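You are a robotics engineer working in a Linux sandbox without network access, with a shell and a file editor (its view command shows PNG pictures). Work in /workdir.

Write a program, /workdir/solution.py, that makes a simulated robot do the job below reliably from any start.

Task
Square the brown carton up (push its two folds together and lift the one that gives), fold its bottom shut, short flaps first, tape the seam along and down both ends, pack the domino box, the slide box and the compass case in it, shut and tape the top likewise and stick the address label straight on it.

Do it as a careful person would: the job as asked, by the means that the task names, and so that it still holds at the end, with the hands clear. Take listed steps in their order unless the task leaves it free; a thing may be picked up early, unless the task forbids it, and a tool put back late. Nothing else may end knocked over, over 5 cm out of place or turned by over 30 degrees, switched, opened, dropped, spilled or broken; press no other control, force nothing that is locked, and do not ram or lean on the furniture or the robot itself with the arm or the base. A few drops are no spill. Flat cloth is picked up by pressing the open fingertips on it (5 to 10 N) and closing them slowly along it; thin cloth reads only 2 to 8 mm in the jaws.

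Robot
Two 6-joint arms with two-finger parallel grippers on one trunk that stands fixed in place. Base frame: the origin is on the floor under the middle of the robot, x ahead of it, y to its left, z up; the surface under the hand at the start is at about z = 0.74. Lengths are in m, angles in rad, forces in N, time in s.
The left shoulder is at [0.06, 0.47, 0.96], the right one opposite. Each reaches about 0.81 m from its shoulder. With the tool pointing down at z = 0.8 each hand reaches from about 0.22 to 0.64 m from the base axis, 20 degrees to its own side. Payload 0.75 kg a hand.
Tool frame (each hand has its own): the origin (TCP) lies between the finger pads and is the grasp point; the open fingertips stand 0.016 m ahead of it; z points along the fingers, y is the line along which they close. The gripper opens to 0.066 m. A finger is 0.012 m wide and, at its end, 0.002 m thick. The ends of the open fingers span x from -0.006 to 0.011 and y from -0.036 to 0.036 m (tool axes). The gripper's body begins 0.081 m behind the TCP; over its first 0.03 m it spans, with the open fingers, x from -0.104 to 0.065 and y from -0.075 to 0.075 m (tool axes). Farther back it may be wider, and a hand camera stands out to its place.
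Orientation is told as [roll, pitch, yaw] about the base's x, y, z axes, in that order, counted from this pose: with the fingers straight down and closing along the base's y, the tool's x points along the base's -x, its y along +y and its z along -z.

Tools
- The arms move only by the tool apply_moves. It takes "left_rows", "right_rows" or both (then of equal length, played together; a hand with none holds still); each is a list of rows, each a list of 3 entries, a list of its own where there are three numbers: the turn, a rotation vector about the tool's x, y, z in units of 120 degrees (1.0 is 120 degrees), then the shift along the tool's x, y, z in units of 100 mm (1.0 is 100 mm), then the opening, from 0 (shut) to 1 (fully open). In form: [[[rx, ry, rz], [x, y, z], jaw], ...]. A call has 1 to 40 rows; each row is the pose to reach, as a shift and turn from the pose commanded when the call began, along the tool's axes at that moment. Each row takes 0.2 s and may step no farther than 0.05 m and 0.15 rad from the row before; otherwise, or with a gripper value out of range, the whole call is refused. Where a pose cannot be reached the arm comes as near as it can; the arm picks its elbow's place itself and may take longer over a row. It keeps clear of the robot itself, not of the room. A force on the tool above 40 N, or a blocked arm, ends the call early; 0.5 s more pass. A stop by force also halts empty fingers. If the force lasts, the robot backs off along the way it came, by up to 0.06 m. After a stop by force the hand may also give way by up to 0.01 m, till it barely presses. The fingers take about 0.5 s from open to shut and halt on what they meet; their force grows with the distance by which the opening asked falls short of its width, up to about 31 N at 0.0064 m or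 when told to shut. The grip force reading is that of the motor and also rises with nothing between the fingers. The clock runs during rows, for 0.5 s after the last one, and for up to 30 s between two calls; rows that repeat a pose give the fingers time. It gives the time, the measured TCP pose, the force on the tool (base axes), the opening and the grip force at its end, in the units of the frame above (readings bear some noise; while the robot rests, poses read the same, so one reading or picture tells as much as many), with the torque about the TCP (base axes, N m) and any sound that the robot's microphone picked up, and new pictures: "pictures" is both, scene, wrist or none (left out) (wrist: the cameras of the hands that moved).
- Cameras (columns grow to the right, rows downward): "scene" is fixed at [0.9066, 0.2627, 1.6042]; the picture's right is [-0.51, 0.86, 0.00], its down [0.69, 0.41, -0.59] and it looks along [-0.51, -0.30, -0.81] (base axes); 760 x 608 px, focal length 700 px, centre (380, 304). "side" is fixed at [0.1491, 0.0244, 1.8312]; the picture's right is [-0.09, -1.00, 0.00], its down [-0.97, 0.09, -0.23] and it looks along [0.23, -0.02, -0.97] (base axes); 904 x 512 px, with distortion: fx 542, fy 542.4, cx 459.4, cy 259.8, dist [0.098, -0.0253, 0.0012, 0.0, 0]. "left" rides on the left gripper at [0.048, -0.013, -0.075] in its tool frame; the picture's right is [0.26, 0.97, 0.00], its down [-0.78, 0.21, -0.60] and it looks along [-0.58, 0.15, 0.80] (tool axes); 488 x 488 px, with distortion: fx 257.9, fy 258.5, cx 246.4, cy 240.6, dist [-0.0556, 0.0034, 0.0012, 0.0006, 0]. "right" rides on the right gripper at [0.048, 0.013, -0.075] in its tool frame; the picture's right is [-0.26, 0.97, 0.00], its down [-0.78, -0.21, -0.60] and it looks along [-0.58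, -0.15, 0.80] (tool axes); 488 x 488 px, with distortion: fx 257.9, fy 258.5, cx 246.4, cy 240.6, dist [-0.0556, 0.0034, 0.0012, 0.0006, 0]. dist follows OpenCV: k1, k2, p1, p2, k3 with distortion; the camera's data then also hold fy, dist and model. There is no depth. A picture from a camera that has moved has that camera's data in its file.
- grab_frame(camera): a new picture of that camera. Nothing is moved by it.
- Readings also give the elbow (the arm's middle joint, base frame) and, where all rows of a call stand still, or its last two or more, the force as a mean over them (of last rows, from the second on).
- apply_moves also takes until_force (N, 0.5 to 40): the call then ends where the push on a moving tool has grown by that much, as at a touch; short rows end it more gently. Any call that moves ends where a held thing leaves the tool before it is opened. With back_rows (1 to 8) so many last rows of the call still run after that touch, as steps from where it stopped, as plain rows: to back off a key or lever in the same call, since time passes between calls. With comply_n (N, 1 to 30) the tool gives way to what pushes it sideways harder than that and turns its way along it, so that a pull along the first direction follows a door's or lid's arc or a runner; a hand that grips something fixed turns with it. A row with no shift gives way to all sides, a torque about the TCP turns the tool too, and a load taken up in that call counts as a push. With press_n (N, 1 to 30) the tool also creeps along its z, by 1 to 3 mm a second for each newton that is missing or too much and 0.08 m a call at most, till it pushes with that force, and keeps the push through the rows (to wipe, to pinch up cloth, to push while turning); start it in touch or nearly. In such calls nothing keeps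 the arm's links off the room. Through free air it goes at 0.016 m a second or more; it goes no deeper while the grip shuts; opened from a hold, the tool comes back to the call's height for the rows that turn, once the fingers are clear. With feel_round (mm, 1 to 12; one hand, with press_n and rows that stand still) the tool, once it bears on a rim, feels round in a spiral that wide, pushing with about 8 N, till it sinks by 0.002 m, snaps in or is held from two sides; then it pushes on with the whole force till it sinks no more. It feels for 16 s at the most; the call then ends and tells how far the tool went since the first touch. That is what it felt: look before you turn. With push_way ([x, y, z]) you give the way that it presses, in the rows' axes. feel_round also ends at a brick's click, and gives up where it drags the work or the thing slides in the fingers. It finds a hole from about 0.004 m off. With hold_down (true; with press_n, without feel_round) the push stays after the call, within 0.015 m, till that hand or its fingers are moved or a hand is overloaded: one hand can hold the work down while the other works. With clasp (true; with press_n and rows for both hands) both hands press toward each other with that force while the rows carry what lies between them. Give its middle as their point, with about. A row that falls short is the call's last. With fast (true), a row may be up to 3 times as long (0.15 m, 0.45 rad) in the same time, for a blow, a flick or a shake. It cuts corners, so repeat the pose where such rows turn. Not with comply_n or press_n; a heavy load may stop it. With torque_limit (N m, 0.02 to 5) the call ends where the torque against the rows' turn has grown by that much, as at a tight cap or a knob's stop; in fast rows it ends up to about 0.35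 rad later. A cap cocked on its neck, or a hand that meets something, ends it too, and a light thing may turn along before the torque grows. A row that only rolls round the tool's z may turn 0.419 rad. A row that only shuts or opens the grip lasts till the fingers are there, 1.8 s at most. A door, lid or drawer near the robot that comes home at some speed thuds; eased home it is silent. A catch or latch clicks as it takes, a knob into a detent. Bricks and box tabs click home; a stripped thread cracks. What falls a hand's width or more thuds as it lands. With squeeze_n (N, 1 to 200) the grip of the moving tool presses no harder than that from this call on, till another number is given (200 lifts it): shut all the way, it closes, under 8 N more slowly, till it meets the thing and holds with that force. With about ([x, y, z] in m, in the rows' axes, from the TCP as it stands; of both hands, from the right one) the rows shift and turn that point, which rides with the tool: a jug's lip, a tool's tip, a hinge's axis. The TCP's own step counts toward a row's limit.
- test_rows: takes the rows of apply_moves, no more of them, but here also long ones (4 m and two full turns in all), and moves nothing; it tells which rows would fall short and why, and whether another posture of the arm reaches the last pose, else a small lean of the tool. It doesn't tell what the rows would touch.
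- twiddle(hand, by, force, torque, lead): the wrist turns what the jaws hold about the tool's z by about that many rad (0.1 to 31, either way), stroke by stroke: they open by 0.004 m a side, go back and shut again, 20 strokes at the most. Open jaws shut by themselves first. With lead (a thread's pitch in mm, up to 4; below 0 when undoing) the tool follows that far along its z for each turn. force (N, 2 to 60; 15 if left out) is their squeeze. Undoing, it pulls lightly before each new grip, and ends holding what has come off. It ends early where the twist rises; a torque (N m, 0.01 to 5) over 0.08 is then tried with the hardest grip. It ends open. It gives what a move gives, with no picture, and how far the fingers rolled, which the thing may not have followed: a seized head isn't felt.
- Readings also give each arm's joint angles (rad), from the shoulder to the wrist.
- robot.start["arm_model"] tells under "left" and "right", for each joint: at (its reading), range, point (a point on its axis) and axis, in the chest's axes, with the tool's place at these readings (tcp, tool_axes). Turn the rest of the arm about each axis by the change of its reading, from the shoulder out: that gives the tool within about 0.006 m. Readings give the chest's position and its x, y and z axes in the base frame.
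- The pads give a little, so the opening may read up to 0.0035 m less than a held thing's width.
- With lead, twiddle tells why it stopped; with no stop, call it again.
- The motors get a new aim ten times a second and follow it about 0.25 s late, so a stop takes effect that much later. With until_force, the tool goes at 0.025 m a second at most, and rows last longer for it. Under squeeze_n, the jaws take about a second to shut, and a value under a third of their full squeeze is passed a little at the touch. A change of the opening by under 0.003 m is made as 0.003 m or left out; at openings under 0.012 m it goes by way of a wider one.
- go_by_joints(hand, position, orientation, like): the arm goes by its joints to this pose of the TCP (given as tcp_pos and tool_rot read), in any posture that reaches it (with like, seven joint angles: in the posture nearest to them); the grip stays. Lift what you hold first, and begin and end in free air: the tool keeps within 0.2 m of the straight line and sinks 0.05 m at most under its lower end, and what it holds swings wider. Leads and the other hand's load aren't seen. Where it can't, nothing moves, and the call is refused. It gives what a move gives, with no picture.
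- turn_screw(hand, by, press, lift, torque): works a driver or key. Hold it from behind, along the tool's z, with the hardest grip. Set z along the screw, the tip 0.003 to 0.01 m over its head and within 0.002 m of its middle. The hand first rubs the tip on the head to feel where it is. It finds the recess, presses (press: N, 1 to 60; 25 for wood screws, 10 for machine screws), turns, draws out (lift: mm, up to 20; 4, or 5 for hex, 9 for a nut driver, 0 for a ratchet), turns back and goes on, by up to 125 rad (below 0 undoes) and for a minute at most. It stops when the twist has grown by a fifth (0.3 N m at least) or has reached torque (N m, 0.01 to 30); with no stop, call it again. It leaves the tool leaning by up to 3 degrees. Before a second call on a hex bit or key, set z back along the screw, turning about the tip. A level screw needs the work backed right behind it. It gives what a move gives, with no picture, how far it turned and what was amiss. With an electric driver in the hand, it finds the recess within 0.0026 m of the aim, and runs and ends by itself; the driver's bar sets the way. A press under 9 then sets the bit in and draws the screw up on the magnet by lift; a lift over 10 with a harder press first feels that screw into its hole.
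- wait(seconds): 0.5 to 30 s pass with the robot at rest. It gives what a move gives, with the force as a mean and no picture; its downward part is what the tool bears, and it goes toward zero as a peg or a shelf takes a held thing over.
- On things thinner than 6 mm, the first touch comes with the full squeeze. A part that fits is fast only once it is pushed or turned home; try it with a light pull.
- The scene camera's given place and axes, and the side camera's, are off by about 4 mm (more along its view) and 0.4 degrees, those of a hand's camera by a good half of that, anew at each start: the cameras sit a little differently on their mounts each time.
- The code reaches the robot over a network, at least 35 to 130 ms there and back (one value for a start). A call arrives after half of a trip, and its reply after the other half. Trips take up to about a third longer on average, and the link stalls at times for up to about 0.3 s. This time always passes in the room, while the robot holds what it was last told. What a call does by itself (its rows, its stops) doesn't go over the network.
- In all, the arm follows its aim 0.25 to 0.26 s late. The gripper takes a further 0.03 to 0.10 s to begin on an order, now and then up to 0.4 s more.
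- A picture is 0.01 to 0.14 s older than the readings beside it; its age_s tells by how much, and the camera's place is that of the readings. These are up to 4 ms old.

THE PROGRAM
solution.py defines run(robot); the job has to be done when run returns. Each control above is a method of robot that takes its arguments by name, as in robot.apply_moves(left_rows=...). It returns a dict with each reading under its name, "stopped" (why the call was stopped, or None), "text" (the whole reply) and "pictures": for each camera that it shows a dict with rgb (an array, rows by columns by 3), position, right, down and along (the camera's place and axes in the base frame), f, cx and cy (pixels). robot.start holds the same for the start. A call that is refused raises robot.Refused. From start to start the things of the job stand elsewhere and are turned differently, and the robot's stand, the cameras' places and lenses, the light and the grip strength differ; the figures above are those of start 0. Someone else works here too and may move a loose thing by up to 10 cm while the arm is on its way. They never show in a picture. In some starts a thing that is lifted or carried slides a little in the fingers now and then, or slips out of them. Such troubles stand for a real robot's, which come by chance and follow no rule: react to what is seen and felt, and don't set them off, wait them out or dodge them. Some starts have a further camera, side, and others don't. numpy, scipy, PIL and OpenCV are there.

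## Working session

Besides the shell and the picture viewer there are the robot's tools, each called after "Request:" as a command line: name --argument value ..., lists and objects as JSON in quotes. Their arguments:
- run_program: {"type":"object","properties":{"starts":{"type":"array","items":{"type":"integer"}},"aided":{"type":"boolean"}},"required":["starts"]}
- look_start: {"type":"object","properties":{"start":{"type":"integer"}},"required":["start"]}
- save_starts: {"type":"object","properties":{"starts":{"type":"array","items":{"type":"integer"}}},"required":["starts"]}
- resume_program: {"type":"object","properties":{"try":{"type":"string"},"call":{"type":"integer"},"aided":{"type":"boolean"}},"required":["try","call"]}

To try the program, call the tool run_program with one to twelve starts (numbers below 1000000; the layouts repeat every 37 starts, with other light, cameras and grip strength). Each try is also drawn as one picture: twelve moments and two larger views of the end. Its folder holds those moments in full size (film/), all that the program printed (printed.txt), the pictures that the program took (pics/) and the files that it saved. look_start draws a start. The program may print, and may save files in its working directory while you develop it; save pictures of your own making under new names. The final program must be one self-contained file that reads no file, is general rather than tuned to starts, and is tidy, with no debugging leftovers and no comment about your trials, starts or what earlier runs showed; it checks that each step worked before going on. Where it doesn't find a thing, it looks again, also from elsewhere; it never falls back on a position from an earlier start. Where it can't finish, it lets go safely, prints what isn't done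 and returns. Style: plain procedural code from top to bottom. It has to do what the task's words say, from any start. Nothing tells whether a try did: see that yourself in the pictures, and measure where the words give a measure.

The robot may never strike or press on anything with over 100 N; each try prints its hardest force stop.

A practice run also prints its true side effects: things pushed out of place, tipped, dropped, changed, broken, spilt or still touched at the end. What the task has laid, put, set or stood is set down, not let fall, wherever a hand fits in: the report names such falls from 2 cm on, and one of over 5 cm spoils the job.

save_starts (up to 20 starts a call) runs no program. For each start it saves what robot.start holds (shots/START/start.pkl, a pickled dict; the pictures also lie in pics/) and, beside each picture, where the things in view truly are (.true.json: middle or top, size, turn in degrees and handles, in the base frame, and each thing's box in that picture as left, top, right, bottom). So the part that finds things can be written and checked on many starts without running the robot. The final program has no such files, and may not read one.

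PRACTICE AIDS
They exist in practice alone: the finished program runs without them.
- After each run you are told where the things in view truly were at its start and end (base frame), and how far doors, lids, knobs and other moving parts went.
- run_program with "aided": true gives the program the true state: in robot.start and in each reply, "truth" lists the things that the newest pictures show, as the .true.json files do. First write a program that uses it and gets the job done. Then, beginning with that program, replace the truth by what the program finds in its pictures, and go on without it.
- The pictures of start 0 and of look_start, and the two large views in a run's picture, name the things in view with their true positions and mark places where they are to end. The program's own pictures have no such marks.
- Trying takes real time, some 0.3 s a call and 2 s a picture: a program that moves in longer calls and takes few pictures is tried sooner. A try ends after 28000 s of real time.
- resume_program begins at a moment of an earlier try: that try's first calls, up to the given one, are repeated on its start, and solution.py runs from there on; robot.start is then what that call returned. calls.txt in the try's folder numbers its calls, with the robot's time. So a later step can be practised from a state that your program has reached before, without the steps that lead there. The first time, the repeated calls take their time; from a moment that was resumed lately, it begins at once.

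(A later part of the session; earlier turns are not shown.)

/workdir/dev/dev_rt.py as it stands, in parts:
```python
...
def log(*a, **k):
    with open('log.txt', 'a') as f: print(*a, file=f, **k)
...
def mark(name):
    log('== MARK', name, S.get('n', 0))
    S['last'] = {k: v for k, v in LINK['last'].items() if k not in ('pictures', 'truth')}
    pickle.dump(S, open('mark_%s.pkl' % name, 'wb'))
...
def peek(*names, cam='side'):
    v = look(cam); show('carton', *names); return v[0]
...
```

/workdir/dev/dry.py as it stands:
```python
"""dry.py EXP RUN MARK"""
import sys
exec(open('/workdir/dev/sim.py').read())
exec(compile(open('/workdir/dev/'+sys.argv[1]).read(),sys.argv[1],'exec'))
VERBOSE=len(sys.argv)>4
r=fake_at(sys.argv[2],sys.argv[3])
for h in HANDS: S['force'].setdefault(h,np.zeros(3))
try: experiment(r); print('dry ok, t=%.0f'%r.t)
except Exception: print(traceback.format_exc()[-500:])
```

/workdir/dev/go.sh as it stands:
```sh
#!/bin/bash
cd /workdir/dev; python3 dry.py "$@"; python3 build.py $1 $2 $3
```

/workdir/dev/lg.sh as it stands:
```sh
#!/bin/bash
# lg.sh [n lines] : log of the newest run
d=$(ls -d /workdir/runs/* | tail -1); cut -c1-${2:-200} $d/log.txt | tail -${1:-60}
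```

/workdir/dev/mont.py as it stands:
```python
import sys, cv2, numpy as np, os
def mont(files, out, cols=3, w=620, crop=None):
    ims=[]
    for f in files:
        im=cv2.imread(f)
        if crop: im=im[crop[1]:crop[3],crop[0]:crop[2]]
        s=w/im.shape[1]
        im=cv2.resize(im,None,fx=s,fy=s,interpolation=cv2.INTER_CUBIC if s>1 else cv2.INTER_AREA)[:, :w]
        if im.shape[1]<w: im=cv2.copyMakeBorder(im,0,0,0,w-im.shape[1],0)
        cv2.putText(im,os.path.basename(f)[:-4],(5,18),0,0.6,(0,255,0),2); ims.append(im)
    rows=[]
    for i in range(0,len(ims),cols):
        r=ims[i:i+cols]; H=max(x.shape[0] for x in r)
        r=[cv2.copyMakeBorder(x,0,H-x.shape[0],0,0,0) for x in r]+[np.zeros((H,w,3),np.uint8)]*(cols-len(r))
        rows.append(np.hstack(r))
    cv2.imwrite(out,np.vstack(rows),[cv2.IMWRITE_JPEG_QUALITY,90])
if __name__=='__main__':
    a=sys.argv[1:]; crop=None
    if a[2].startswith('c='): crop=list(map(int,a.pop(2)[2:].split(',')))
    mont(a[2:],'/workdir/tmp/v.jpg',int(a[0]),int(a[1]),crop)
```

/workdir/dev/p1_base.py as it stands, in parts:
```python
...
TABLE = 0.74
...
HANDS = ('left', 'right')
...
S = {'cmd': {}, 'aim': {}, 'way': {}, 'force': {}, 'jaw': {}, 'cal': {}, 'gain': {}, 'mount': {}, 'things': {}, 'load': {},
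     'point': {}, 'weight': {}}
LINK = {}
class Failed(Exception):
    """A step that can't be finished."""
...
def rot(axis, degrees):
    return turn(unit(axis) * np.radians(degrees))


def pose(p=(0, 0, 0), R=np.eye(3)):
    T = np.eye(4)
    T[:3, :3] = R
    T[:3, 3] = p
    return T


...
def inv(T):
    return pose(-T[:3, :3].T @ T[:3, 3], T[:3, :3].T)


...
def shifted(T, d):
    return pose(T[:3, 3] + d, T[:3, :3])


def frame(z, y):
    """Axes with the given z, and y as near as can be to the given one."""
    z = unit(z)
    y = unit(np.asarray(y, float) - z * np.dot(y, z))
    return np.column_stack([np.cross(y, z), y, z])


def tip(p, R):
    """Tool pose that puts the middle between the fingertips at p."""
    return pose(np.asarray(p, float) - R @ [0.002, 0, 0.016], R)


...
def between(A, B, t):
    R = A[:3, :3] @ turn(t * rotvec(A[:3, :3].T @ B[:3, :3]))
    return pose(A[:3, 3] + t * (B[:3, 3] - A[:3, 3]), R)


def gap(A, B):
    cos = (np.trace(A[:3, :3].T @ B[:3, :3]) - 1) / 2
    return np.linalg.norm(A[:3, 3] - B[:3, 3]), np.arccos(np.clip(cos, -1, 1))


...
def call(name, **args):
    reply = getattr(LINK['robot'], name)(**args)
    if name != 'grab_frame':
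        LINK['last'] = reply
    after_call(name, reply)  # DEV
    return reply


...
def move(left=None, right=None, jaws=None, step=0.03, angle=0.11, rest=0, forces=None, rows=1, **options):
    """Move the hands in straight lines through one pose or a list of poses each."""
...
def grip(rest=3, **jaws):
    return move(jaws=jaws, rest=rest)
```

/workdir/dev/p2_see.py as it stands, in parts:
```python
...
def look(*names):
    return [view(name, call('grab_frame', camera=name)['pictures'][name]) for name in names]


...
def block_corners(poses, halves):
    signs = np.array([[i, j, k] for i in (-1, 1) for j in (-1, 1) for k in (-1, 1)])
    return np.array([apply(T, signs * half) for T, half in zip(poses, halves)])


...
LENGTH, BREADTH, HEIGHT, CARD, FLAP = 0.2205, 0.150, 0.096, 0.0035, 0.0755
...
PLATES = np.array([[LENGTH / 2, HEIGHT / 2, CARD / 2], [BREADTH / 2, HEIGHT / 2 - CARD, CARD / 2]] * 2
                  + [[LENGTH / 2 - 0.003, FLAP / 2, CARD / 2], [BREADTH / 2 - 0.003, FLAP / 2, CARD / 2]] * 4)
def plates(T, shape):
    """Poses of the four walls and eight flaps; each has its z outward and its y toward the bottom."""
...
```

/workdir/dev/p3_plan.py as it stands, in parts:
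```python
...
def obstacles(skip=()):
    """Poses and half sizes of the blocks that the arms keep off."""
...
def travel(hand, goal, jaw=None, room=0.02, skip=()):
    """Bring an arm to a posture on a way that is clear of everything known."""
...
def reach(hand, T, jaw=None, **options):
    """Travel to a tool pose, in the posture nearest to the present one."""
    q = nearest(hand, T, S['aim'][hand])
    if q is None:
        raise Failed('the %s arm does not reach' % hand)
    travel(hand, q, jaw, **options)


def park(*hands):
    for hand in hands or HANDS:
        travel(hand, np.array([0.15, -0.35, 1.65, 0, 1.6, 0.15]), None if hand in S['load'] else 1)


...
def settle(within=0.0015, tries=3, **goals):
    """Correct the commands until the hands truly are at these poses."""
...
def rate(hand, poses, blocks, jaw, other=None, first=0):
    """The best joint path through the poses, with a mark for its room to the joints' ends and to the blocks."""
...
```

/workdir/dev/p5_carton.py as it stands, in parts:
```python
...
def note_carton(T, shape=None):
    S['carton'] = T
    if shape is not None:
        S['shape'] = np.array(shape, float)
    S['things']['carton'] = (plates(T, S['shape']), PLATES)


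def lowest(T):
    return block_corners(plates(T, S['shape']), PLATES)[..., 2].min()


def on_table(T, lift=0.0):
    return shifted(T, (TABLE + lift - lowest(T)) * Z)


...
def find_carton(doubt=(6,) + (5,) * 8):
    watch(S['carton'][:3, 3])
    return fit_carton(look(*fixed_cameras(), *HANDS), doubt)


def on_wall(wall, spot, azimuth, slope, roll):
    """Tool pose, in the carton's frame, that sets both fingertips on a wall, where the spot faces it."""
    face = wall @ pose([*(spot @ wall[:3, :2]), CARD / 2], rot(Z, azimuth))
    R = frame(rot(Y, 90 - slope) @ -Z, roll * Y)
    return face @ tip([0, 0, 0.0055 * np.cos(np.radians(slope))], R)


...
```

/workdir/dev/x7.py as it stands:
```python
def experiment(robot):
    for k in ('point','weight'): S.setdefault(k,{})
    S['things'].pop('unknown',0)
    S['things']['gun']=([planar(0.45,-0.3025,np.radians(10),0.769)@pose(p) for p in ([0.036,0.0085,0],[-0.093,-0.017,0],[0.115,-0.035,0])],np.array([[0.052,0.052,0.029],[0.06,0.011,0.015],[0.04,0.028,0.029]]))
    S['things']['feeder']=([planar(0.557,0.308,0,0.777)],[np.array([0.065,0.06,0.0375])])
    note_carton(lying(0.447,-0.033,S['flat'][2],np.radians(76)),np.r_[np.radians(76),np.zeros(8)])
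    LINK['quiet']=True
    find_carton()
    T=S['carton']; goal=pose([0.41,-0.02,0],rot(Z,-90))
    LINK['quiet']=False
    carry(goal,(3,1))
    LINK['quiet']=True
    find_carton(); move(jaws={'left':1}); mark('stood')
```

View /workdir/tmp/v.jpg

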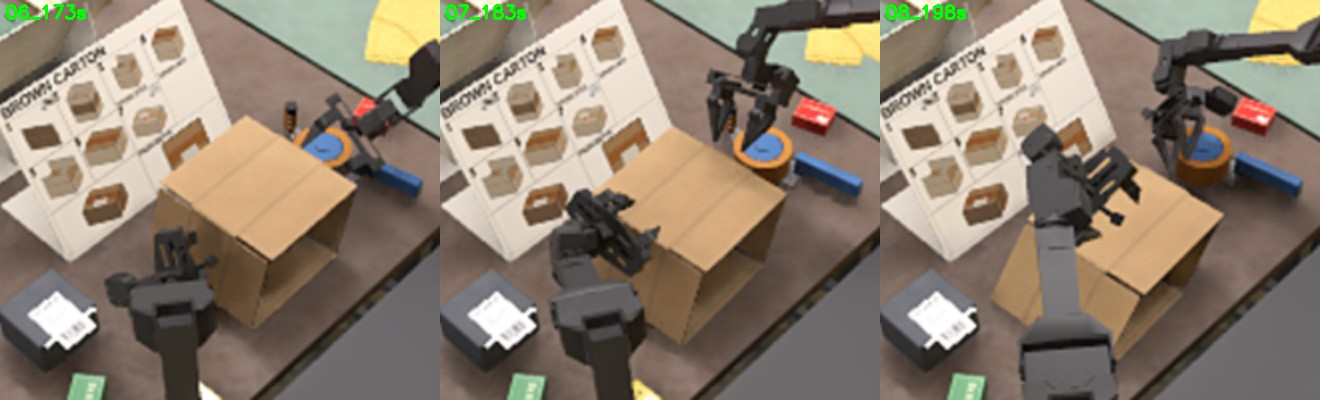

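```bash
cd /workdir/dev; python3 - <<'EOF'
s=open('x7.py').read()
s=s[:s.index("    T=S['carton']")]+'''    move(jaws={'left':1}); mark('seen')
    LINK['quiet']=False
    start=S['carton']; P=plates(start,S['shape']); spot=np.array([0,0.035,0]); B=plates(np.eye(4),S['shape'])
    L=start@on_wall(B[3],spot,120,60,-1); R=start@on_wall(B[1],spot,30,40,-1)
    reach('left',shifted(L,0.02*P[3,:3,2]),0.85,room=0.012); reach('right',shifted(R,0.02*P[1,:3,2]),0.85,room=0.012)
    look('left','right')
    move(L,R,step=0.006)
    for f in (0,3,7,12):
        move(forces={'left':-f*Y,'right':f*Y},rows=4); look('left','right'); peek()
'''
open('x8.py','w').write(s)
EOF
./go.sh x8.py 018 square
```

```text
dry ok, t=21
resume 018_start9 call 101
```

Request:
resume_program --try "018_start9" --call 101 --aided true

```text
start 9: the program ran to its end; ended at 181 s after 28 calls; force stops 0; side effects: lot carton right is still touched; lot carton left is still touched; lot carton left bottom is still touched; lot carton right bottom is still touched; picture: runs/024_start9/film.png
truly, at the start (base frame, m): brown carton middle [0.45, 0.067, 0.742], turned -90.0 degrees; domino box middle [0.402, 0.382, 0.758], turned 126.0 degrees; brown carton inside top [0.408, 0.067, 0.818], turned -90.0 degrees; slide box middle [0.284, 0.271, 0.758], turned -89.0 degrees; compass case middle [0.492, -0.448, 0.755], turned -164.0 degrees; address label middle [0.526, 0.308, 0.815], turned -90.0 degrees; brown carton back bottom flap middle [0.364, -0.082, 0.751], turned to 0.0 degrees (shut 90.0, open 0.0); label feeder middle [0.561, 0.307, 0.777], turned -90.0 degrees; brown carton back wall middle [0.45, -0.082, 0.751], turned to 178.0 degrees (shut 90.0, open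 0.0); brown carton front bottom flap middle [0.364, 0.067, 0.742], turned to 0.0 degrees (shut 90.0, open 0.0); brown carton back top flap middle [0.536, -0.082, 0.751], turned to 0.0 degrees (shut 90.0, open 0.0); brown carton left bottom flap middle [0.368, 0.103, 0.748], turned to 0.0 degrees (shut 90.0, open 0.0); blue tape gun middle [0.454, -0.304, 0.769], turned 10.0 degrees; brown carton left wall middle [0.45, 0.103, 0.748], turned to 2.0 degrees (shut 90.0, open 0.0); brown carton front top flap middle [0.536, 0.067, 0.742], turned to 0.0 degrees (shut 90.0, open 0.0); brown carton left top flap middle [0.532, 0.103, 0.748], turned to 0.0 degrees (shut 90.0, open 0.0)
truly, at the end (base frame, m): brown carton middle [0.462, -0.028, 0.787], turned -81.0 degrees; domino box middle [0.402, 0.382, 0.758], turned 126.0 degrees; brown carton inside top [0.415, -0.003, 0.857], turned -81.0 degrees; slide box middle [0.284, 0.271, 0.758], turned -89.0 degrees; compass case middle [0.492, -0.448, 0.755], turned -164.0 degrees; address label middle [0.526, 0.308, 0.815], turned -90.0 degrees; brown carton right bottom flap middle [0.4, -0.167, 0.903], turned to 0.0 degrees (shut 90.0, open 0.0); brown carton left wall middle [0.45, 0.047, 0.814], turned to 44.0 degrees (shut 90.0, open 0.0); brown carton right wall middle [0.482, -0.155, 0.904], turned to 44.0 degrees (shut 90.0, open 0.0); brown carton left bottom flap middle [0.369, 0.034, 0.814], turned to 0.0 degrees (shut 90.0, open 0.0); brown carton back bottom flap middle [0.385, -0.094, 0.93], turned to 0.0 degrees (shut 90.0, open 0.0); brown carton back wall middle [0.47, -0.08, 0.93], turned to 136.0 degrees (shut 90.0, open 0.0); brown carton left top flap middle [0.532, 0.06, 0.814], turned to 0.0 degrees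 (shut 90.0, open 0.0); brown carton front bottom flap middle [0.377, -0.041, 0.787], turned to 0.0 degrees (shut 90.0, open 0.0); brown carton right top flap middle [0.563, -0.142, 0.903], turned to -0.0 degrees (shut 90.0, open 0.0); brown carton front top flap middle [0.547, -0.014, 0.787], turned to 0.0 degrees (shut 90.0, open 0.0)
truly, parts that move: brown carton back bottom flap turns from 90 (shut) to 0 (open) degrees: 0 at the start, 0 to 0 on the way, 0 at the end; brown carton back wall turns from 90 (shut) to 0 (open) degrees: 178 at the start, 104.3 to 178 on the way, 136 at the end; brown carton front bottom flap turns from 90 (shut) to 0 (open) degrees: 0 at the start, 0 to 0 on the way, 0 at the end; brown carton back top flap turns from 90 (shut) to 0 (open) degrees: 0 at the start, 0 to 0 on the way, 0 at the end; brown carton left bottom flap turns from 90 (shut) to 0 (open) degrees: 0 at the start, 0 to 0 on the way, 0 at the end; brown carton left wall turns from 90 (shut) to 0 (open) degrees: 2 at the start, 2 to 75.7 on the way, 44 at the end; brown carton front top flap turns from 90 (shut) to 0 (open) degrees: 0 at the start, 0 to 0 on the way, 0 at the end; brown carton left top flap turns from 90 (shut) to 0 (open) degrees: 0 at the start, 0 to 0 on the way, 0 at the end
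```

```bash
cd /workdir/dev; ./lg.sh 16 230; d=$(ls -d /workdir/runs/* | tail -1); python3 mont.py 5 290 $(ls $d/pics/*left.png | tail -5) $(ls $d/pics/*right.png | tail -5)
```

```text
  FIT [ 0.447 -0.051  0.816] yaw -89.2 shape [76  0 -1  1 -1  0  0  0  0] match 0.79 edges 136/154 113/128 116/133 71/79
      err mean [-3.9  0.2 -0.5] max dev [0.9 1.  0.3]
     C [0.451, -0.033, 0.742] yaw -89.0 tilt 0 corner 76 76 bottom 0,-0,0,0 top ?,-0,0,0
== MARK seen 108
#109 t=168 | l [0.44 0.093 0.86 ] e[ 1 3 -2] r[0.4 0.1 0.3] F[0 0 1] w55.9
#110 t=174 | r [ 0.441 -0.213 0.847] e[-3 -3 -1] r[-0.1 0.2 0.4] F[-3 -2 2] w56.0
#113 t=175 | l [0.441 0.073 0.855] e[ 1 2 -2] r[0. 0.4 0. ] F[-2 3 2] w55.9 | r [ 0.443 -0.193 0.853] e[-1 -2 -1] r[-0.3 0.2 -0.3] F[-1 -2 -4] w56.0
#114 t=176 | l [0.442 0.073 0.855] e[ 2 2 -2] r[0.1 0.3 0.1] F[-3 4 2] w55.9 | r [ 0.444 -0.193 0.853] e[ 0 -2 0] r[-0.3 0.1 -0.4] F[ 1 -3 -4] w56.0
     C [0.451, -0.032, 0.742] yaw -89.0 tilt 0 corner 76 76 bottom 0,-0,0,0 top ?,-0,0,0
#118 t=178 | l [0.438 0.069 0.856] e[-2 -2 -1] r[ 0.2 -0. -0.2] F[-1 3 0] w55.9 | r [ 0.442 -0.189 0.855] e[-1 2 2] r[-0.1 -0.1 0.1] F[ 0 -2 -2] w56.0
     C [0.453, -0.033, 0.756] yaw -88.0 tilt 7 corner 67 67 bottom 0,-0,0,0 top ?,-0,0,0
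#122 t=180 | l [0.428 0.058 0.856] e[-12 -12 -1] r[ 0.2 -0.3 -2.1] F[-1 3 -1] w55.9 | r [ 0.436 -0.179 0.857] e[-8 12 4] r[ 0.4 -0.3 1.8] F[ 0 -2 -2] w56.0
     C [0.459, -0.031, 0.773] yaw -84.0 tilt 17 corner 54 54 bottom 0,-0,0,0 top ?,-0,?,0
#126 t=181 | l [0.418 0.047 0.859] e[-22 -24 2] r[-0.2 -0.6 -3.8] F[ 0 2 -2] w55.9 | r [ 0.428 -0.166 0.859] e[-16 24 6] r[ 0.8 -0.5 3.7] F[-1 -2 -2] w56.0
     C [0.462, -0.028, 0.787] yaw -81.0 tilt 24 corner 44 44 bottom 0,0,0,0 top 0,-0,?,0
```

View /workdir/tmp/v.jpg

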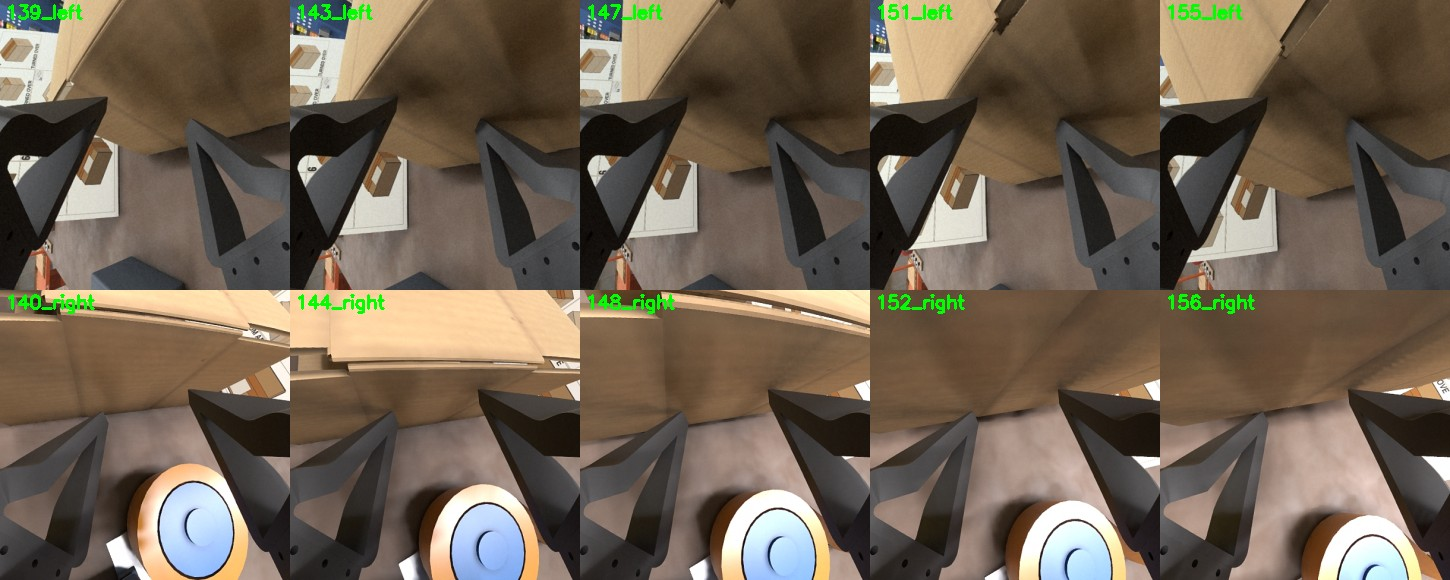

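```bash
cd /workdir/dev; cat > x9.py <<'EOF'
def experiment(robot):
    for k in ('point','weight'): S.setdefault(k,{})
    del S['things']['unknown']
    y=0.0
    for name,R,jaw,dz in (('upright',frame(-Z,Y),0,0),('lean x 40',frame([0,0.64,-0.77],X),0.85,0.0035),('lean y 40',frame([0,0.64,-0.77],Y),0,0.001)):
        log(name); LINK['quiet']=True
        p=np.array([0.45,-0.08,0.7525+dz])
        reach('right',tip(p+0.04*Z,R),jaw); move(right=tip(p,R),step=0.008); LINK['quiet']=False
        move(forces={'right':-10*Z},rows=3); peek()
        move(right=tip(p+0.025*Y,R),step=0.004); peek()
        move(right=tip(p,R),step=0.004); peek()
        LINK['quiet']=True
        move(right=tip(p+0.04*Z,R),forces={'right':0*Z})
EOF
./go.sh x9.py 009 cal
```

```text
dry ok, t=33
resume 009_start9 call 54
```

Request:
resume_program --try "009_start9" --call 54 --aided true

```text
start 9: the program ran to its end; ended at 130 s after 27 calls; force stops 0; side effects: none; picture: runs/025_start9/film.png
truly, at the start (base frame, m): brown carton middle [0.45, 0.067, 0.742], turned -90.0 degrees; domino box middle [0.402, 0.382, 0.758], turned 126.0 degrees; brown carton inside top [0.408, 0.067, 0.818], turned -90.0 degrees; slide box middle [0.284, 0.271, 0.758], turned -89.0 degrees; compass case middle [0.492, -0.448, 0.755], turned -164.0 degrees; address label middle [0.526, 0.308, 0.815], turned -90.0 degrees; brown carton back bottom flap middle [0.364, -0.082, 0.751], turned to 0.0 degrees (shut 90.0, open 0.0); label feeder middle [0.561, 0.307, 0.777], turned -90.0 degrees; brown carton back wall middle [0.45, -0.082, 0.751], turned to 178.0 degrees (shut 90.0, open 0.0); brown carton front bottom flap middle [0.364, 0.067, 0.742], turned to 0.0 degrees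 (shut 90.0, open 0.0); brown carton back top flap middle [0.536, -0.082, 0.751], turned to 0.0 degrees (shut 90.0, open 0.0); brown carton left bottom flap middle [0.368, 0.103, 0.748], turned to 0.0 degrees (shut 90.0, open 0.0); blue tape gun middle [0.454, -0.304, 0.769], turned 10.0 degrees; brown carton left wall middle [0.45, 0.103, 0.748], turned to 2.0 degrees (shut 90.0, open 0.0); brown carton front top flap middle [0.536, 0.067, 0.742], turned to 0.0 degrees (shut 90.0, open 0.0); brown carton left top flap middle [0.532, 0.103, 0.748], turned to 0.0 degrees (shut 90.0, open 0.0)
truly, at the end (base frame, m): brown carton middle [0.456, 0.072, 0.742], turned -97.0 degrees; domino box middle [0.402, 0.382, 0.758], turned 126.0 degrees; brown carton inside top [0.414, 0.077, 0.818], turned -97.0 degrees; slide box middle [0.284, 0.271, 0.758], turned -89.0 degrees; compass case middle [0.492, -0.448, 0.755], turned -164.0 degrees; address label middle [0.526, 0.308, 0.815], turned -90.0 degrees; brown carton back wall middle [0.438, -0.077, 0.751], turned to 178.0 degrees (shut 90.0, open 0.0); brown carton back top flap middle [0.524, -0.087, 0.751], turned to 0.0 degrees (shut 90.0, open 0.0); brown carton back bottom flap middle [0.353, -0.067, 0.751], turned to 0.0 degrees (shut 90.0, open 0.0); brown carton front top flap middle [0.541, 0.062, 0.742], turned to 0.0 degrees (shut 90.0, open 0.0); brown carton front bottom flap middle [0.37, 0.082, 0.742], turned to 0.0 degrees (shut 90.0, open 0.0); brown carton left wall middle [0.46, 0.107, 0.748], turned to 2.0 degrees (shut 90.0, open 0.0); brown carton left top flap middle [0.542, 0.097, 0.748], turned to 0.0 degrees (shut 90.0, open 0.0); brown carton left bottom flap middle [0.378, 0.116, 0.748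], turned to 0.0 degrees (shut 90.0, open 0.0); blue tape gun middle [0.46, -0.323, 0.769], turned 10.0 degrees; leaflet middle [0.749, -0.022, 0.873], turned -90.0 degrees
truly, parts that move: brown carton back bottom flap turns from 90 (shut) to 0 (open) degrees: 0 at the start, 0 to 0 on the way, 0 at the end; brown carton back wall turns from 90 (shut) to 0 (open) degrees: 178 at the start, 178 to 178 on the way, 178 at the end; brown carton front bottom flap turns from 90 (shut) to 0 (open) degrees: 0 at the start, 0 to 0 on the way, 0 at the end; brown carton back top flap turns from 90 (shut) to 0 (open) degrees: 0 at the start, 0 to 0 on the way, 0 at the end; brown carton left bottom flap turns from 90 (shut) to 0 (open) degrees: 0 at the start, 0 to 0 on the way, 0 at the end; brown carton left wall turns from 90 (shut) to 0 (open) degrees: 2 at the start, 2 to 2 on the way, 2 at the end; brown carton front top flap turns from 90 (shut) to 0 (open) degrees: 0 at the start, 0 to 0 on the way, 0 at the end; brown carton left top flap turns from 90 (shut) to 0 (open) degrees: 0 at the start, 0 to 0 on the way, 0 at the end
```

```bash
cd /workdir/dev; ./lg.sh 30 130 | sed 's/corner.*//'
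```

```text
upright
#57 t=101 | r [ 0.449 -0.079 0.766] e[-3 1 -2] r[-0.1 0.1 0.2] F[-2 -2 12] w0.0
     C [0.45, 0.067, 0.746] yaw -90.0 tilt 2 
#59 t=103 | r [ 0.457 -0.065 0.766] e[ 5 -10 -2] r[-0.7 0.5 -0.6] F[-7 -9 13] w0.0
     C [0.458, 0.081, 0.746] yaw -90.0 tilt 2 
#61 t=105 | r [ 0.447 -0.076 0.766] e[-5 4 -2] r[-0.1 0.2 0.4] F[6 7 5] w0.0
     C [0.452, 0.071, 0.746] yaw -91.0 tilt 2 
lean x 40
#66 t=113 | r [ 0.447 -0.086 0.768] e[-3 6 1] r[-0.4 -1.2 1.7] F[ 0 3 19] w55.9
     C [0.452, 0.07, 0.742] yaw -92.0 tilt 0 
#68 t=115 | r [ 0.455 -0.076 0.764] e[ 5 -9 -3] r[-0.6 0.3 -0.8] F[-5 -8 15] w55.9
     C [0.46, 0.08, 0.746] yaw -93.0 tilt 2 
#70 t=117 | r [ 0.444 -0.088 0.764] e[-6 4 -3] r[-0.2 0.2 0.5] F[4 6 4] w55.9
     C [0.452, 0.07, 0.746] yaw -93.0 tilt 2 
lean y 40
#75 t=124 | r [ 0.452 -0.092 0.763] e[ 0 -1 -3] r[-0.2 0.1 -0.3] F[ 3 2 12] w0.0
     C [0.453, 0.068, 0.746] yaw -94.0 tilt 2 
#77 t=126 | r [ 0.46 -0.076 0.763] e[ 8 -11 -2] r[-0.4 0.2 -1.4] F[-4 -7 14] w0.0
     C [0.462, 0.084, 0.746] yaw -94.0 tilt 2 
#79 t=128 | r [ 0.448 -0.087 0.763] e[-4 3 -2] r[-0.4 0. 0. ] F[4 5 4] w0.0
     C [0.455, 0.073, 0.746] yaw -96.0 tilt 2 
```

```bash
cd /workdir/dev; cat > x8.py <<'EOF'
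def experiment(robot):
    LINK['quiet']=True
    R=frame([0,0.42,-0.9],X)
    reach('right',tip([0.447,-0.175,0.80],R),0,room=0.008); move(right=[tip([0.447,-0.165,0.752],R),tip([0.447,-0.06,0.752],R)],step=0.01); move(right=tip([0.447,-0.1,0.8],R))
    note_carton(shifted(S['carton'],0.085*Y)); find_carton(); move(jaws={'left':1}); mark('seen')
    LINK['quiet']=False
    start=S['carton']; spot=np.array([0,0.015,0]); sq=np.r_[np.pi/2,np.zeros(8)]; B=plates(np.eye(4),sq)
    start=on_table(start); P=plates(start,sq)
    L=start@on_wall(B[3],spot,90,60,-1); R=start@on_wall(B[1],spot,90,60,1)
    reach('left',shifted(L,0.025*Y),1,room=0.008); reach('right',shifted(R,-0.025*Y),1,room=0.008)
    for d in (0.008,0):
        move(shifted(L,d*Y),shifted(R,-d*Y),step=0.004); peek()
    for f in (4,8):
        move(forces={'left':-f*Y,'right':f*Y},rows=4); peek()
    look('left','right')
    move(shifted(L,0.04*Z),shifted(R,0.04*Z),step=0.005); peek()
    call('wait',seconds=10); peek()
EOF
./go.sh x8.py 024 seen
```

```text
dry ok, t=48
resume 024_start9 call 108
```

Request:
resume_program --try "024_start9" --call 108 --aided true

```text
start 9: the program ran to its end; ended at 187 s after 12 calls; force stops 1, the hardest at 40 N; side effects: none; picture: runs/026_start9/film.png
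truly, at the start (base frame, m): brown carton middle [0.45, 0.067, 0.742], turned -90.0 degrees; domino box middle [0.402, 0.382, 0.758], turned 126.0 degrees; brown carton inside top [0.408, 0.067, 0.818], turned -90.0 degrees; slide box middle [0.284, 0.271, 0.758], turned -89.0 degrees; compass case middle [0.492, -0.448, 0.755], turned -164.0 degrees; address label middle [0.526, 0.308, 0.815], turned -90.0 degrees; brown carton back bottom flap middle [0.364, -0.082, 0.751], turned to 0.0 degrees (shut 90.0, open 0.0); label feeder middle [0.561, 0.307, 0.777], turned -90.0 degrees; brown carton back wall middle [0.45, -0.082, 0.751], turned to 178.0 degrees (shut 90.0, open 0.0); brown carton front bottom flap middle [0.364, 0.067, 0.742], turned to 0.0 degrees (shut 90.0, open 0.0); brown carton back top flap middle [0.536, -0.082, 0.751], turned to 0.0 degrees (shut 90.0, open 0.0); brown carton left bottom flap middle [0.368, 0.103, 0.748], turned to 0.0 degrees (shut 90.0, open 0.0); blue tape gun middle [0.454, -0.304, 0.769], turned 10.0 degrees; brown carton left wall middle [0.45, 0.103, 0.748], turned to 2.0 degrees (shut 90.0, open 0.0); brown carton front top flap middle [0.536, 0.067, 0.742], turned to 0.0 degrees (shut 90.0, open 0.0); brown carton left top flap middle [0.532, 0.103, 0.748], turned to 0.0 degrees (shut 90.0, open 0.0)
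truly, at the end (base frame, m): brown carton middle [0.454, 0.136, 0.742], turned -90.0 degrees; domino box middle [0.403, 0.381, 0.758], turned 127.0 degrees; brown carton inside top [0.412, 0.135, 0.818], turned -90.0 degrees; slide box middle [0.284, 0.271, 0.758], turned -89.0 degrees; compass case middle [0.492, -0.448, 0.755], turned -164.0 degrees; address label middle [0.526, 0.308, 0.815], turned -90.0 degrees; brown carton left wall middle [0.454, 0.195, 0.799], turned to 46.1 degrees (shut 90.0, open 0.0); brown carton left bottom flap middle [0.371, 0.195, 0.799], turned to 0.0 degrees (shut 90.0, open 0.0); brown carton left top flap middle [0.536, 0.195, 0.799], turned to 0.0 degrees (shut 90.0, open 0.0); label feeder middle [0.561, 0.307, 0.777], turned -90.0 degrees; brown carton front bottom flap middle [0.368, 0.135, 0.742], turned to 0.0 degrees (shut 90.0, open 0.0); brown carton front top flap middle [0.54, 0.136, 0.743], turned to 1.3 degrees (shut 90.0, open 0.0); brown carton back wall middle [0.455, 0.032, 0.854], turned to 133.9 degrees (shut 90.0, open 0.0); brown carton back bottom flap middle [0.368, 0.031, 0.854], turned to 0.0 degrees (shut 90.0, open 0.0); brown carton back top flap middle [0.541, 0.032, 0.854], turned to -0.0 degrees (shut 90.0, open 0.0); brown carton right bottom flap middle [0.373, -0.028, 0.796], turned to -0.0 degrees (shut 90.0, open 0.0)
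truly, parts that move: brown carton back bottom flap turns from 90 (shut) to 0 (open) degrees: 0 at the start, 0 to 0 on the way, 0 at the end; brown carton back wall turns from 90 (shut) to 0 (open) degrees: 178 at the start, 103.9 to 178 on the way, 133.9 at the end; brown carton front bottom flap turns from 90 (shut) to 0 (open) degrees: 0 at the start, 0 to 0 on the way, 0 at the end; brown carton back top flap turns from 90 (shut) to 0 (open) degrees: 0 at the start, 0 to 0 on the way, -0 at the end; brown carton left bottom flap turns from 90 (shut) to 0 (open) degrees: 0 at the start, 0 to 0 on the way, 0 at the end; brown carton left wall turns from 90 (shut) to 0 (open) degrees: 2 at the start, 2 to 76.1 on the way, 46.1 at the end; brown carton front top flap turns from 90 (shut) to 0 (open) degrees: 0 at the start, 0 to 1.3 on the way, 1.3 at the end; brown carton left top flap turns from 90 (shut) to 0 (open) degrees: 0 at the start, 0 to 0 on the way, 0 at the end
Traceback (most recent call last):
  File "solution.py", line 1064, in run
    experiment(robot)
    ~~~~~~~~~~^^^^^^^
  File "solution.py", line 1045, in experiment
    reach('left',shifted(L,0.025*Y),1,room=0.008); reach('right',shifted(R,-0.025*Y),1,room=0.008)
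    ~~~~~^^^^^^^^^^^^^^^^^^^^^^^^^^^^^^^^^^^^^^^^
  File "solution.py", line 791, in reach
    travel(hand, q, jaw, **options)
    ~~~~~~^^^^^^^^^^^^^^^^^^^^^^^^^
  File "solution.py", line 780, in travel
    raise Failed('the %s arm was stopped on its way' % hand)
<run_path>.Failed: the left arm was stopped on its way
```

```bash
cd /workdir/dev; ./lg.sh 30 200; d=$(ls -d /workdir/runs/* | tail -1); python3 mont.py 4 330 $(ls $d/pics/*left.png | tail -1) $(ls $d/pics/*right.png | tail -1) $(ls $d/pics/*side.png | tail -2)
```

```text
  FIT [0.45  0.073 0.815] yaw -90.0 shape [61 -3  1  4 -3  0  2 15  0] match 0.59 edges 81/152 28/117 46/138 28/86
      err mean [-4.7 -8.2 17.5] max dev [ 2.2 18.2 13.7]
     C [0.454, 0.136, 0.742] yaw -90.0 tilt 0 corner 46 46 bottom 0,-0,0,0 top ?,-0,-0,0
== MARK seen 118
#119 t=186 | l [0.444 0.252 0.85 ] e[ 1 23 22] r[ 0.2 -0. -0.5] F[ 2 -1 3] w65.9 STOP stopped in row 19 (left hand): the force on the tool passed its limit at 40 N (the readings are from after the
#120 t=187
Traceback (most recent call last):
  File "solution.py", line 1064, in run
    experiment(robot)
    ~~~~~~~~~~^^^^^^^
  File "solution.py", line 1045, in experiment
    reach('left',shifted(L,0.025*Y),1,room=0.008); reach('right',shifted(R,-0.025*Y),1,room=0.008)
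    ~~~~~^^^^^^^^^^^^^^^^^^^^^^^^^^^^^^^^^^^^^^^^
  File "solution.py", line 791, in reach
    travel(hand, q, jaw, **options)
    ~~~~~~^^^^^^^^^^^^^^^^^^^^^^^^^
  File "solution.py", line 780, in travel
    raise Failed('the %s arm was stopped on its way' % hand)
<run_path>.Failed: the left arm was stopped on its way
```

```bash
cd /workdir/dev; cat >> p5_carton.py <<'EOF'


def hold_wall(wall, end, roll, depth=0.084):
    """Tool pose that pinches a wall through the open flap at one end (1: bottom, -1: top)."""
    return wall @ tip([0, end * (HEIGHT / 2 + FLAP - depth), 0], frame(-end * Y, roll * Z))


def shift_carton(goal, end, walls=(0, 2), lift=0.025):
    """Take the carton by a long wall with one hand and set it down in another pose."""
    start, shape = S['carton'], S['shape'].copy()
    square = np.r_[np.pi / 2, shape[1:]]
    before, after = plates(start, shape), plates(np.eye(4), square)
    blocks, options = obstacles(['carton']), []
    for wall in walls:
        hanging = before[wall] @ inv(after[wall])
        steps = int(gap(hanging, goal)[1] / 0.25) + 3
        way = [on_table(between(hanging, goal, t), lift, square) for t in np.linspace(0, 1, steps)] + [on_table(goal, 0, square)]
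        for hand in HANDS:
            for roll in (1, -1):
                path = [hold_wall(before[wall], end, roll, depth) for depth in (-0.015, 0.04, 0.084)]
                path += [hold_wall(T @ after[wall], end, roll) for T in way]
                path.append(hold_wall(way[-1] @ after[wall], end, roll, -0.02))
                options.append((*rate(hand, path, blocks, 0.5), hand, path))
    mark, postures_, hand, path = max(options, key=lambda o: o[0])
    log('shift', [round(o[0], 2) for o in options])  # DEV
    if mark < 0.05:
        raise Failed('no arm can move the carton')
    park(HANDS[hand == 'left'])
    travel(hand, postures_[0], 0.5, 0.012)
    move(**{hand: path[1:3]}, step=0.012)
    settle(**{hand: path[2]})
    grip(**{hand: 0})
    peek()  # DEV
    move(**{hand: path[3]}, step=0.01)
    peek()  # DEV
    move(**{hand: path[4:-2]}, step=0.015, angle=0.06)
    peek()  # DEV
    move(**{hand: path[-2]}, step=0.005)
    peek()  # DEV
    note_carton(on_table(goal, 0, square), square)
    grip(**{hand: 0.4})
    move(**{hand: path[-1]}, step=0.012)
EOF
python3 - <<'EOF'
s=open('p5_carton.py').read()
s=s.replace('''def lowest(T):
    return block_corners(plates(T, S['shape']), PLATES)[..., 2].min()


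def on_table(T, lift=0.0):
    return shifted(T, (TABLE + lift - lowest(T)) * Z)
''','''def on_table(T, lift=0.0, shape=None):
    lowest = block_corners(plates(T, S['shape'] if shape is None else shape), PLATES)[..., 2].min()
    return shifted(T, (TABLE + lift - lowest) * Z)
''')
open('p5_carton.py','w').write(s)
EOF
cat > x7.py <<'EOF'
def experiment(robot):
    LINK['quiet']=False
    shift_carton(pose([0.41,-0.02,0],rot(Z,-90)),1,(2,))
    LINK['quiet']=True
    find_carton((20,)+(5,)*8); move(jaws={'left':1}); mark('stood')
EOF
./go.sh x7.py 024 seen v | grep -v '^#'
```

```text
shift [-inf, -inf, -inf, -inf]
Traceback (most recent call last):
  File "/workdir/dev/dry.py", line 8, in <module>
    try: experiment(r); print('dry ok, t=%.0f'%r.t)
         ~~~~~~~~~~^^^
  File "x7.py", line 3, in experiment
    shift_carton(pose([0.41,-0.02,0],rot(Z,-90)),1,(2,))
    ~~~~~~~~~~~~^^^^^^^^^^^^^^^^^^^^^^^^^^^^^^^^^^^^^^^^
  File "/workdir/dev/p5_carton.py", line 112, in shift_carton
    raise Failed('no arm can move the carton')
Failed: no arm can move the carton

resume 024_start9 call 108
```

```bash
cd /workdir/dev; python3 - <<'EOF'
s=open('p5_carton.py').read()
s=s.replace('''    for wall in walls:
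        hanging''','''    for wall, goal in [(wall, goal @ pose(R=rot(Z, half))) for wall in walls for half in (0, 180)]:
        hanging''')
s=s.replace("options.append((*rate(hand, path, blocks, 0.5), hand, path))","options.append((*rate(hand, path, blocks, 0.5), hand, path, goal))")
s=s.replace("mark, postures_, hand, path = max","mark, postures_, hand, path, goal = max")
open('p5_carton.py','w').write(s)
EOF
sed -i 's/pose(\[0.41,-0.02,0\],rot(Z,-90))/pose([0.40,-0.08,0],rot(Z,157))/' x7.py; ./go.sh x7.py 024 seen v | grep -v '^#'
```

```text
shift [-inf, -inf, np.float64(0.23), np.float64(0.23), -inf, -inf, -inf, -inf]
dry ok, t=39
resume 024_start9 call 108
```

Request:
resume_program --try "024_start9" --call 108 --aided true

```text
start 9: the program ran to its end; ended at 205 s after 22 calls; force stops 0; side effects: none; picture: runs/027_start9/film.png
truly, at the start (base frame, m): brown carton middle [0.45, 0.067, 0.742], turned -90.0 degrees; domino box middle [0.402, 0.382, 0.758], turned 126.0 degrees; brown carton inside top [0.408, 0.067, 0.818], turned -90.0 degrees; slide box middle [0.284, 0.271, 0.758], turned -89.0 degrees; compass case middle [0.492, -0.448, 0.755], turned -164.0 degrees; address label middle [0.526, 0.308, 0.815], turned -90.0 degrees; brown carton back bottom flap middle [0.364, -0.082, 0.751], turned to 0.0 degrees (shut 90.0, open 0.0); label feeder middle [0.561, 0.307, 0.777], turned -90.0 degrees; brown carton back wall middle [0.45, -0.082, 0.751], turned to 178.0 degrees (shut 90.0, open 0.0); brown carton front bottom flap middle [0.364, 0.067, 0.742], turned to 0.0 degrees (shut 90.0, open 0.0); brown carton back top flap middle [0.536, -0.082, 0.751], turned to 0.0 degrees (shut 90.0, open 0.0); brown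 carton left bottom flap middle [0.368, 0.103, 0.748], turned to 0.0 degrees (shut 90.0, open 0.0); blue tape gun middle [0.454, -0.304, 0.769], turned 10.0 degrees; brown carton left wall middle [0.45, 0.103, 0.748], turned to 2.0 degrees (shut 90.0, open 0.0); brown carton front top flap middle [0.536, 0.067, 0.742], turned to 0.0 degrees (shut 90.0, open 0.0); brown carton left top flap middle [0.532, 0.103, 0.748], turned to 0.0 degrees (shut 90.0, open 0.0)
truly, at the end (base frame, m): brown carton middle [0.456, -0.02, 0.864], turned 157.0 degrees; domino box middle [0.402, 0.382, 0.758], turned 126.0 degrees; brown carton inside top [0.427, -0.091, 0.906], turned 157.0 degrees; slide box middle [0.284, 0.271, 0.758], turned -89.0 degrees; compass case middle [0.492, -0.448, 0.755], turned -164.0 degrees; address label middle [0.526, 0.308, 0.815], turned -90.0 degrees; brown carton back bottom flap middle [0.373, -0.149, 0.95], turned to 0.0 degrees (shut 90.0, open 0.0); brown carton front bottom flap middle [0.456, -0.02, 0.95], turned to 0.0 degrees (shut 90.0, open 0.0); brown carton right bottom flap middle [0.311, -0.041, 0.946], turned to -0.0 degrees (shut 90.0, open 0.0); brown carton left bottom flap middle [0.518, -0.128, 0.946], turned to 0.0 degrees (shut 90.0, open 0.0); brown carton back wall middle [0.373, -0.149, 0.864], turned to 100.6 degrees (shut 90.0, open 0.0); brown carton right wall middle [0.311, -0.042, 0.864], turned to 79.4 degrees (shut 90.0, open 0.0); brown carton left wall middle [0.518, -0.128, 0.864], turned to 79.4 degrees (shut 90.0, open 0.0); brown carton back top flap middle [0.373, -0.149, 0.778], turned to -0.0 degrees (shut 90.0, open 0.0); brown carton right top flap middle [0.311, -0.041, 0.782], turned to -0.0 degrees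 (shut 90.0, open 0.0); brown carton front top flap middle [0.456, -0.021, 0.778], turned to 0.3 degrees (shut 90.0, open 0.0)
truly, parts that move: brown carton back bottom flap turns from 90 (shut) to 0 (open) degrees: 0 at the start, 0 to 0 on the way, 0 at the end; brown carton back wall turns from 90 (shut) to 0 (open) degrees: 178 at the start, 100.2 to 178 on the way, 100.6 at the end; brown carton front bottom flap turns from 90 (shut) to 0 (open) degrees: 0 at the start, 0 to 0 on the way, 0 at the end; brown carton back top flap turns from 90 (shut) to 0 (open) degrees: 0 at the start, 0 to 0 on the way, -0 at the end; brown carton left bottom flap turns from 90 (shut) to 0 (open) degrees: 0 at the start, 0 to 0 on the way, 0 at the end; brown carton left wall turns from 90 (shut) to 0 (open) degrees: 2 at the start, 2 to 79.8 on the way, 79.4 at the end; brown carton front top flap turns from 90 (shut) to 0 (open) degrees: 0 at the start, 0 to 0.3 on the way, 0.3 at the end; brown carton left top flap turns from 90 (shut) to 0 (open) degrees: 0 at the start, 0 to 0 on the way, 0 at the end
```

```bash
cd /workdir/dev; ./lg.sh 30 200; d=$(ls -d /workdir/runs/* | tail -1); python3 mont.py 3 440 c=300,60,680,380 $(ls $d/pics/*side.png | tail -5) $(ls $d/pics/*scene.png | tail -1)
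```

```text
shift [-inf, -inf, np.float64(0.23), np.float64(0.23), -inf, -inf, -inf, -inf]
#109 t=167 | l [0.345 0.425 1.15 ] e[1 0 1] r[-0.4 -0.6 -0. ] F[3 0 1] w65.9 | r [ 0.363 -0.176 1.03 ] e[ 1 -1 -2] r[-0.4 0.1 -0.2] F[-1 0 1] w65.9
#110 t=176 | r [ 0.291 -0.072 0.921] e[-2 1 30] r[-0. 0.6 -0.1] F[ 0 -3 1] w33.1
#111 t=177
#112 t=179 | r [ 0.392 -0.073 0.889] e[ 0 -1 -1] r[ 0.3 0.5 -0.5] F[-1 -2 1] w33.1
#113 t=181 | r [ 0.392 -0.072 0.89 ] e[ 0 0 -1] r[ 0.2 0.3 -0.2] F[-1 -2 1] w2.7
     C [0.451, -0.033, 0.742] yaw -89.0 tilt 0 corner 76 76 bottom 0,-0,0,0 top 0,-0,0,0
#115 t=182 | r [ 0.392 -0.073 0.918] e[ 0 -1 -3] r[-0.1 0.4 -0.3] F[ 1 3 -4] w2.7
     C [0.45, -0.035, 0.769] yaw -89.0 tilt 0 corner 76 76 bottom 0,-0,0,0 top 0,-0,0,0
#117 t=191 | r [ 0.377 -0.146 0.969] e[ 9 4 25] r[-8.2 -4.9 7.9] F[5 4 0] w2.7
#118 t=192
     C [0.455, -0.02, 0.886] yaw 157.0 tilt 89 corner 80 80 bottom 0,-0,0,0 top ?,-0,0,0
#120 t=194 | r [ 0.368 -0.149 0.92 ] e[0 1 1] r[ 0.1 -0.1 0. ] F[0 0 3] w2.7
     C [0.456, -0.019, 0.865] yaw 157.0 tilt 90 corner 80 80 bottom 0,-0,0,0 top ?,-0,0,0
#122 t=196 | r [ 0.368 -0.15 0.92 ] e[0 0 1] r[-0.1 0. 0. ] F[-1 -2 -1] w26.6
#123 t=198 | r [ 0.369 -0.149 1.022] e[ 1 1 -1] r[-0.2 0.2 -0.2] F[ 0 0 -1] w26.6
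  FIT [ 0.411 -0.085  0.865] yaw 157.1 shape [80  2  0  1  2  0  0  0  0] match 0.47 edges 57/85 105/152 124/158 85/109
      err mean [-3.3  0.1  1.4] max dev [1.3 1.7 0.5]
     C [0.456, -0.02, 0.864] yaw 157.0 tilt 90 corner 79 79 bottom 0,-0,0,0 top 0,-0,-0,?
== MARK stood 130
```

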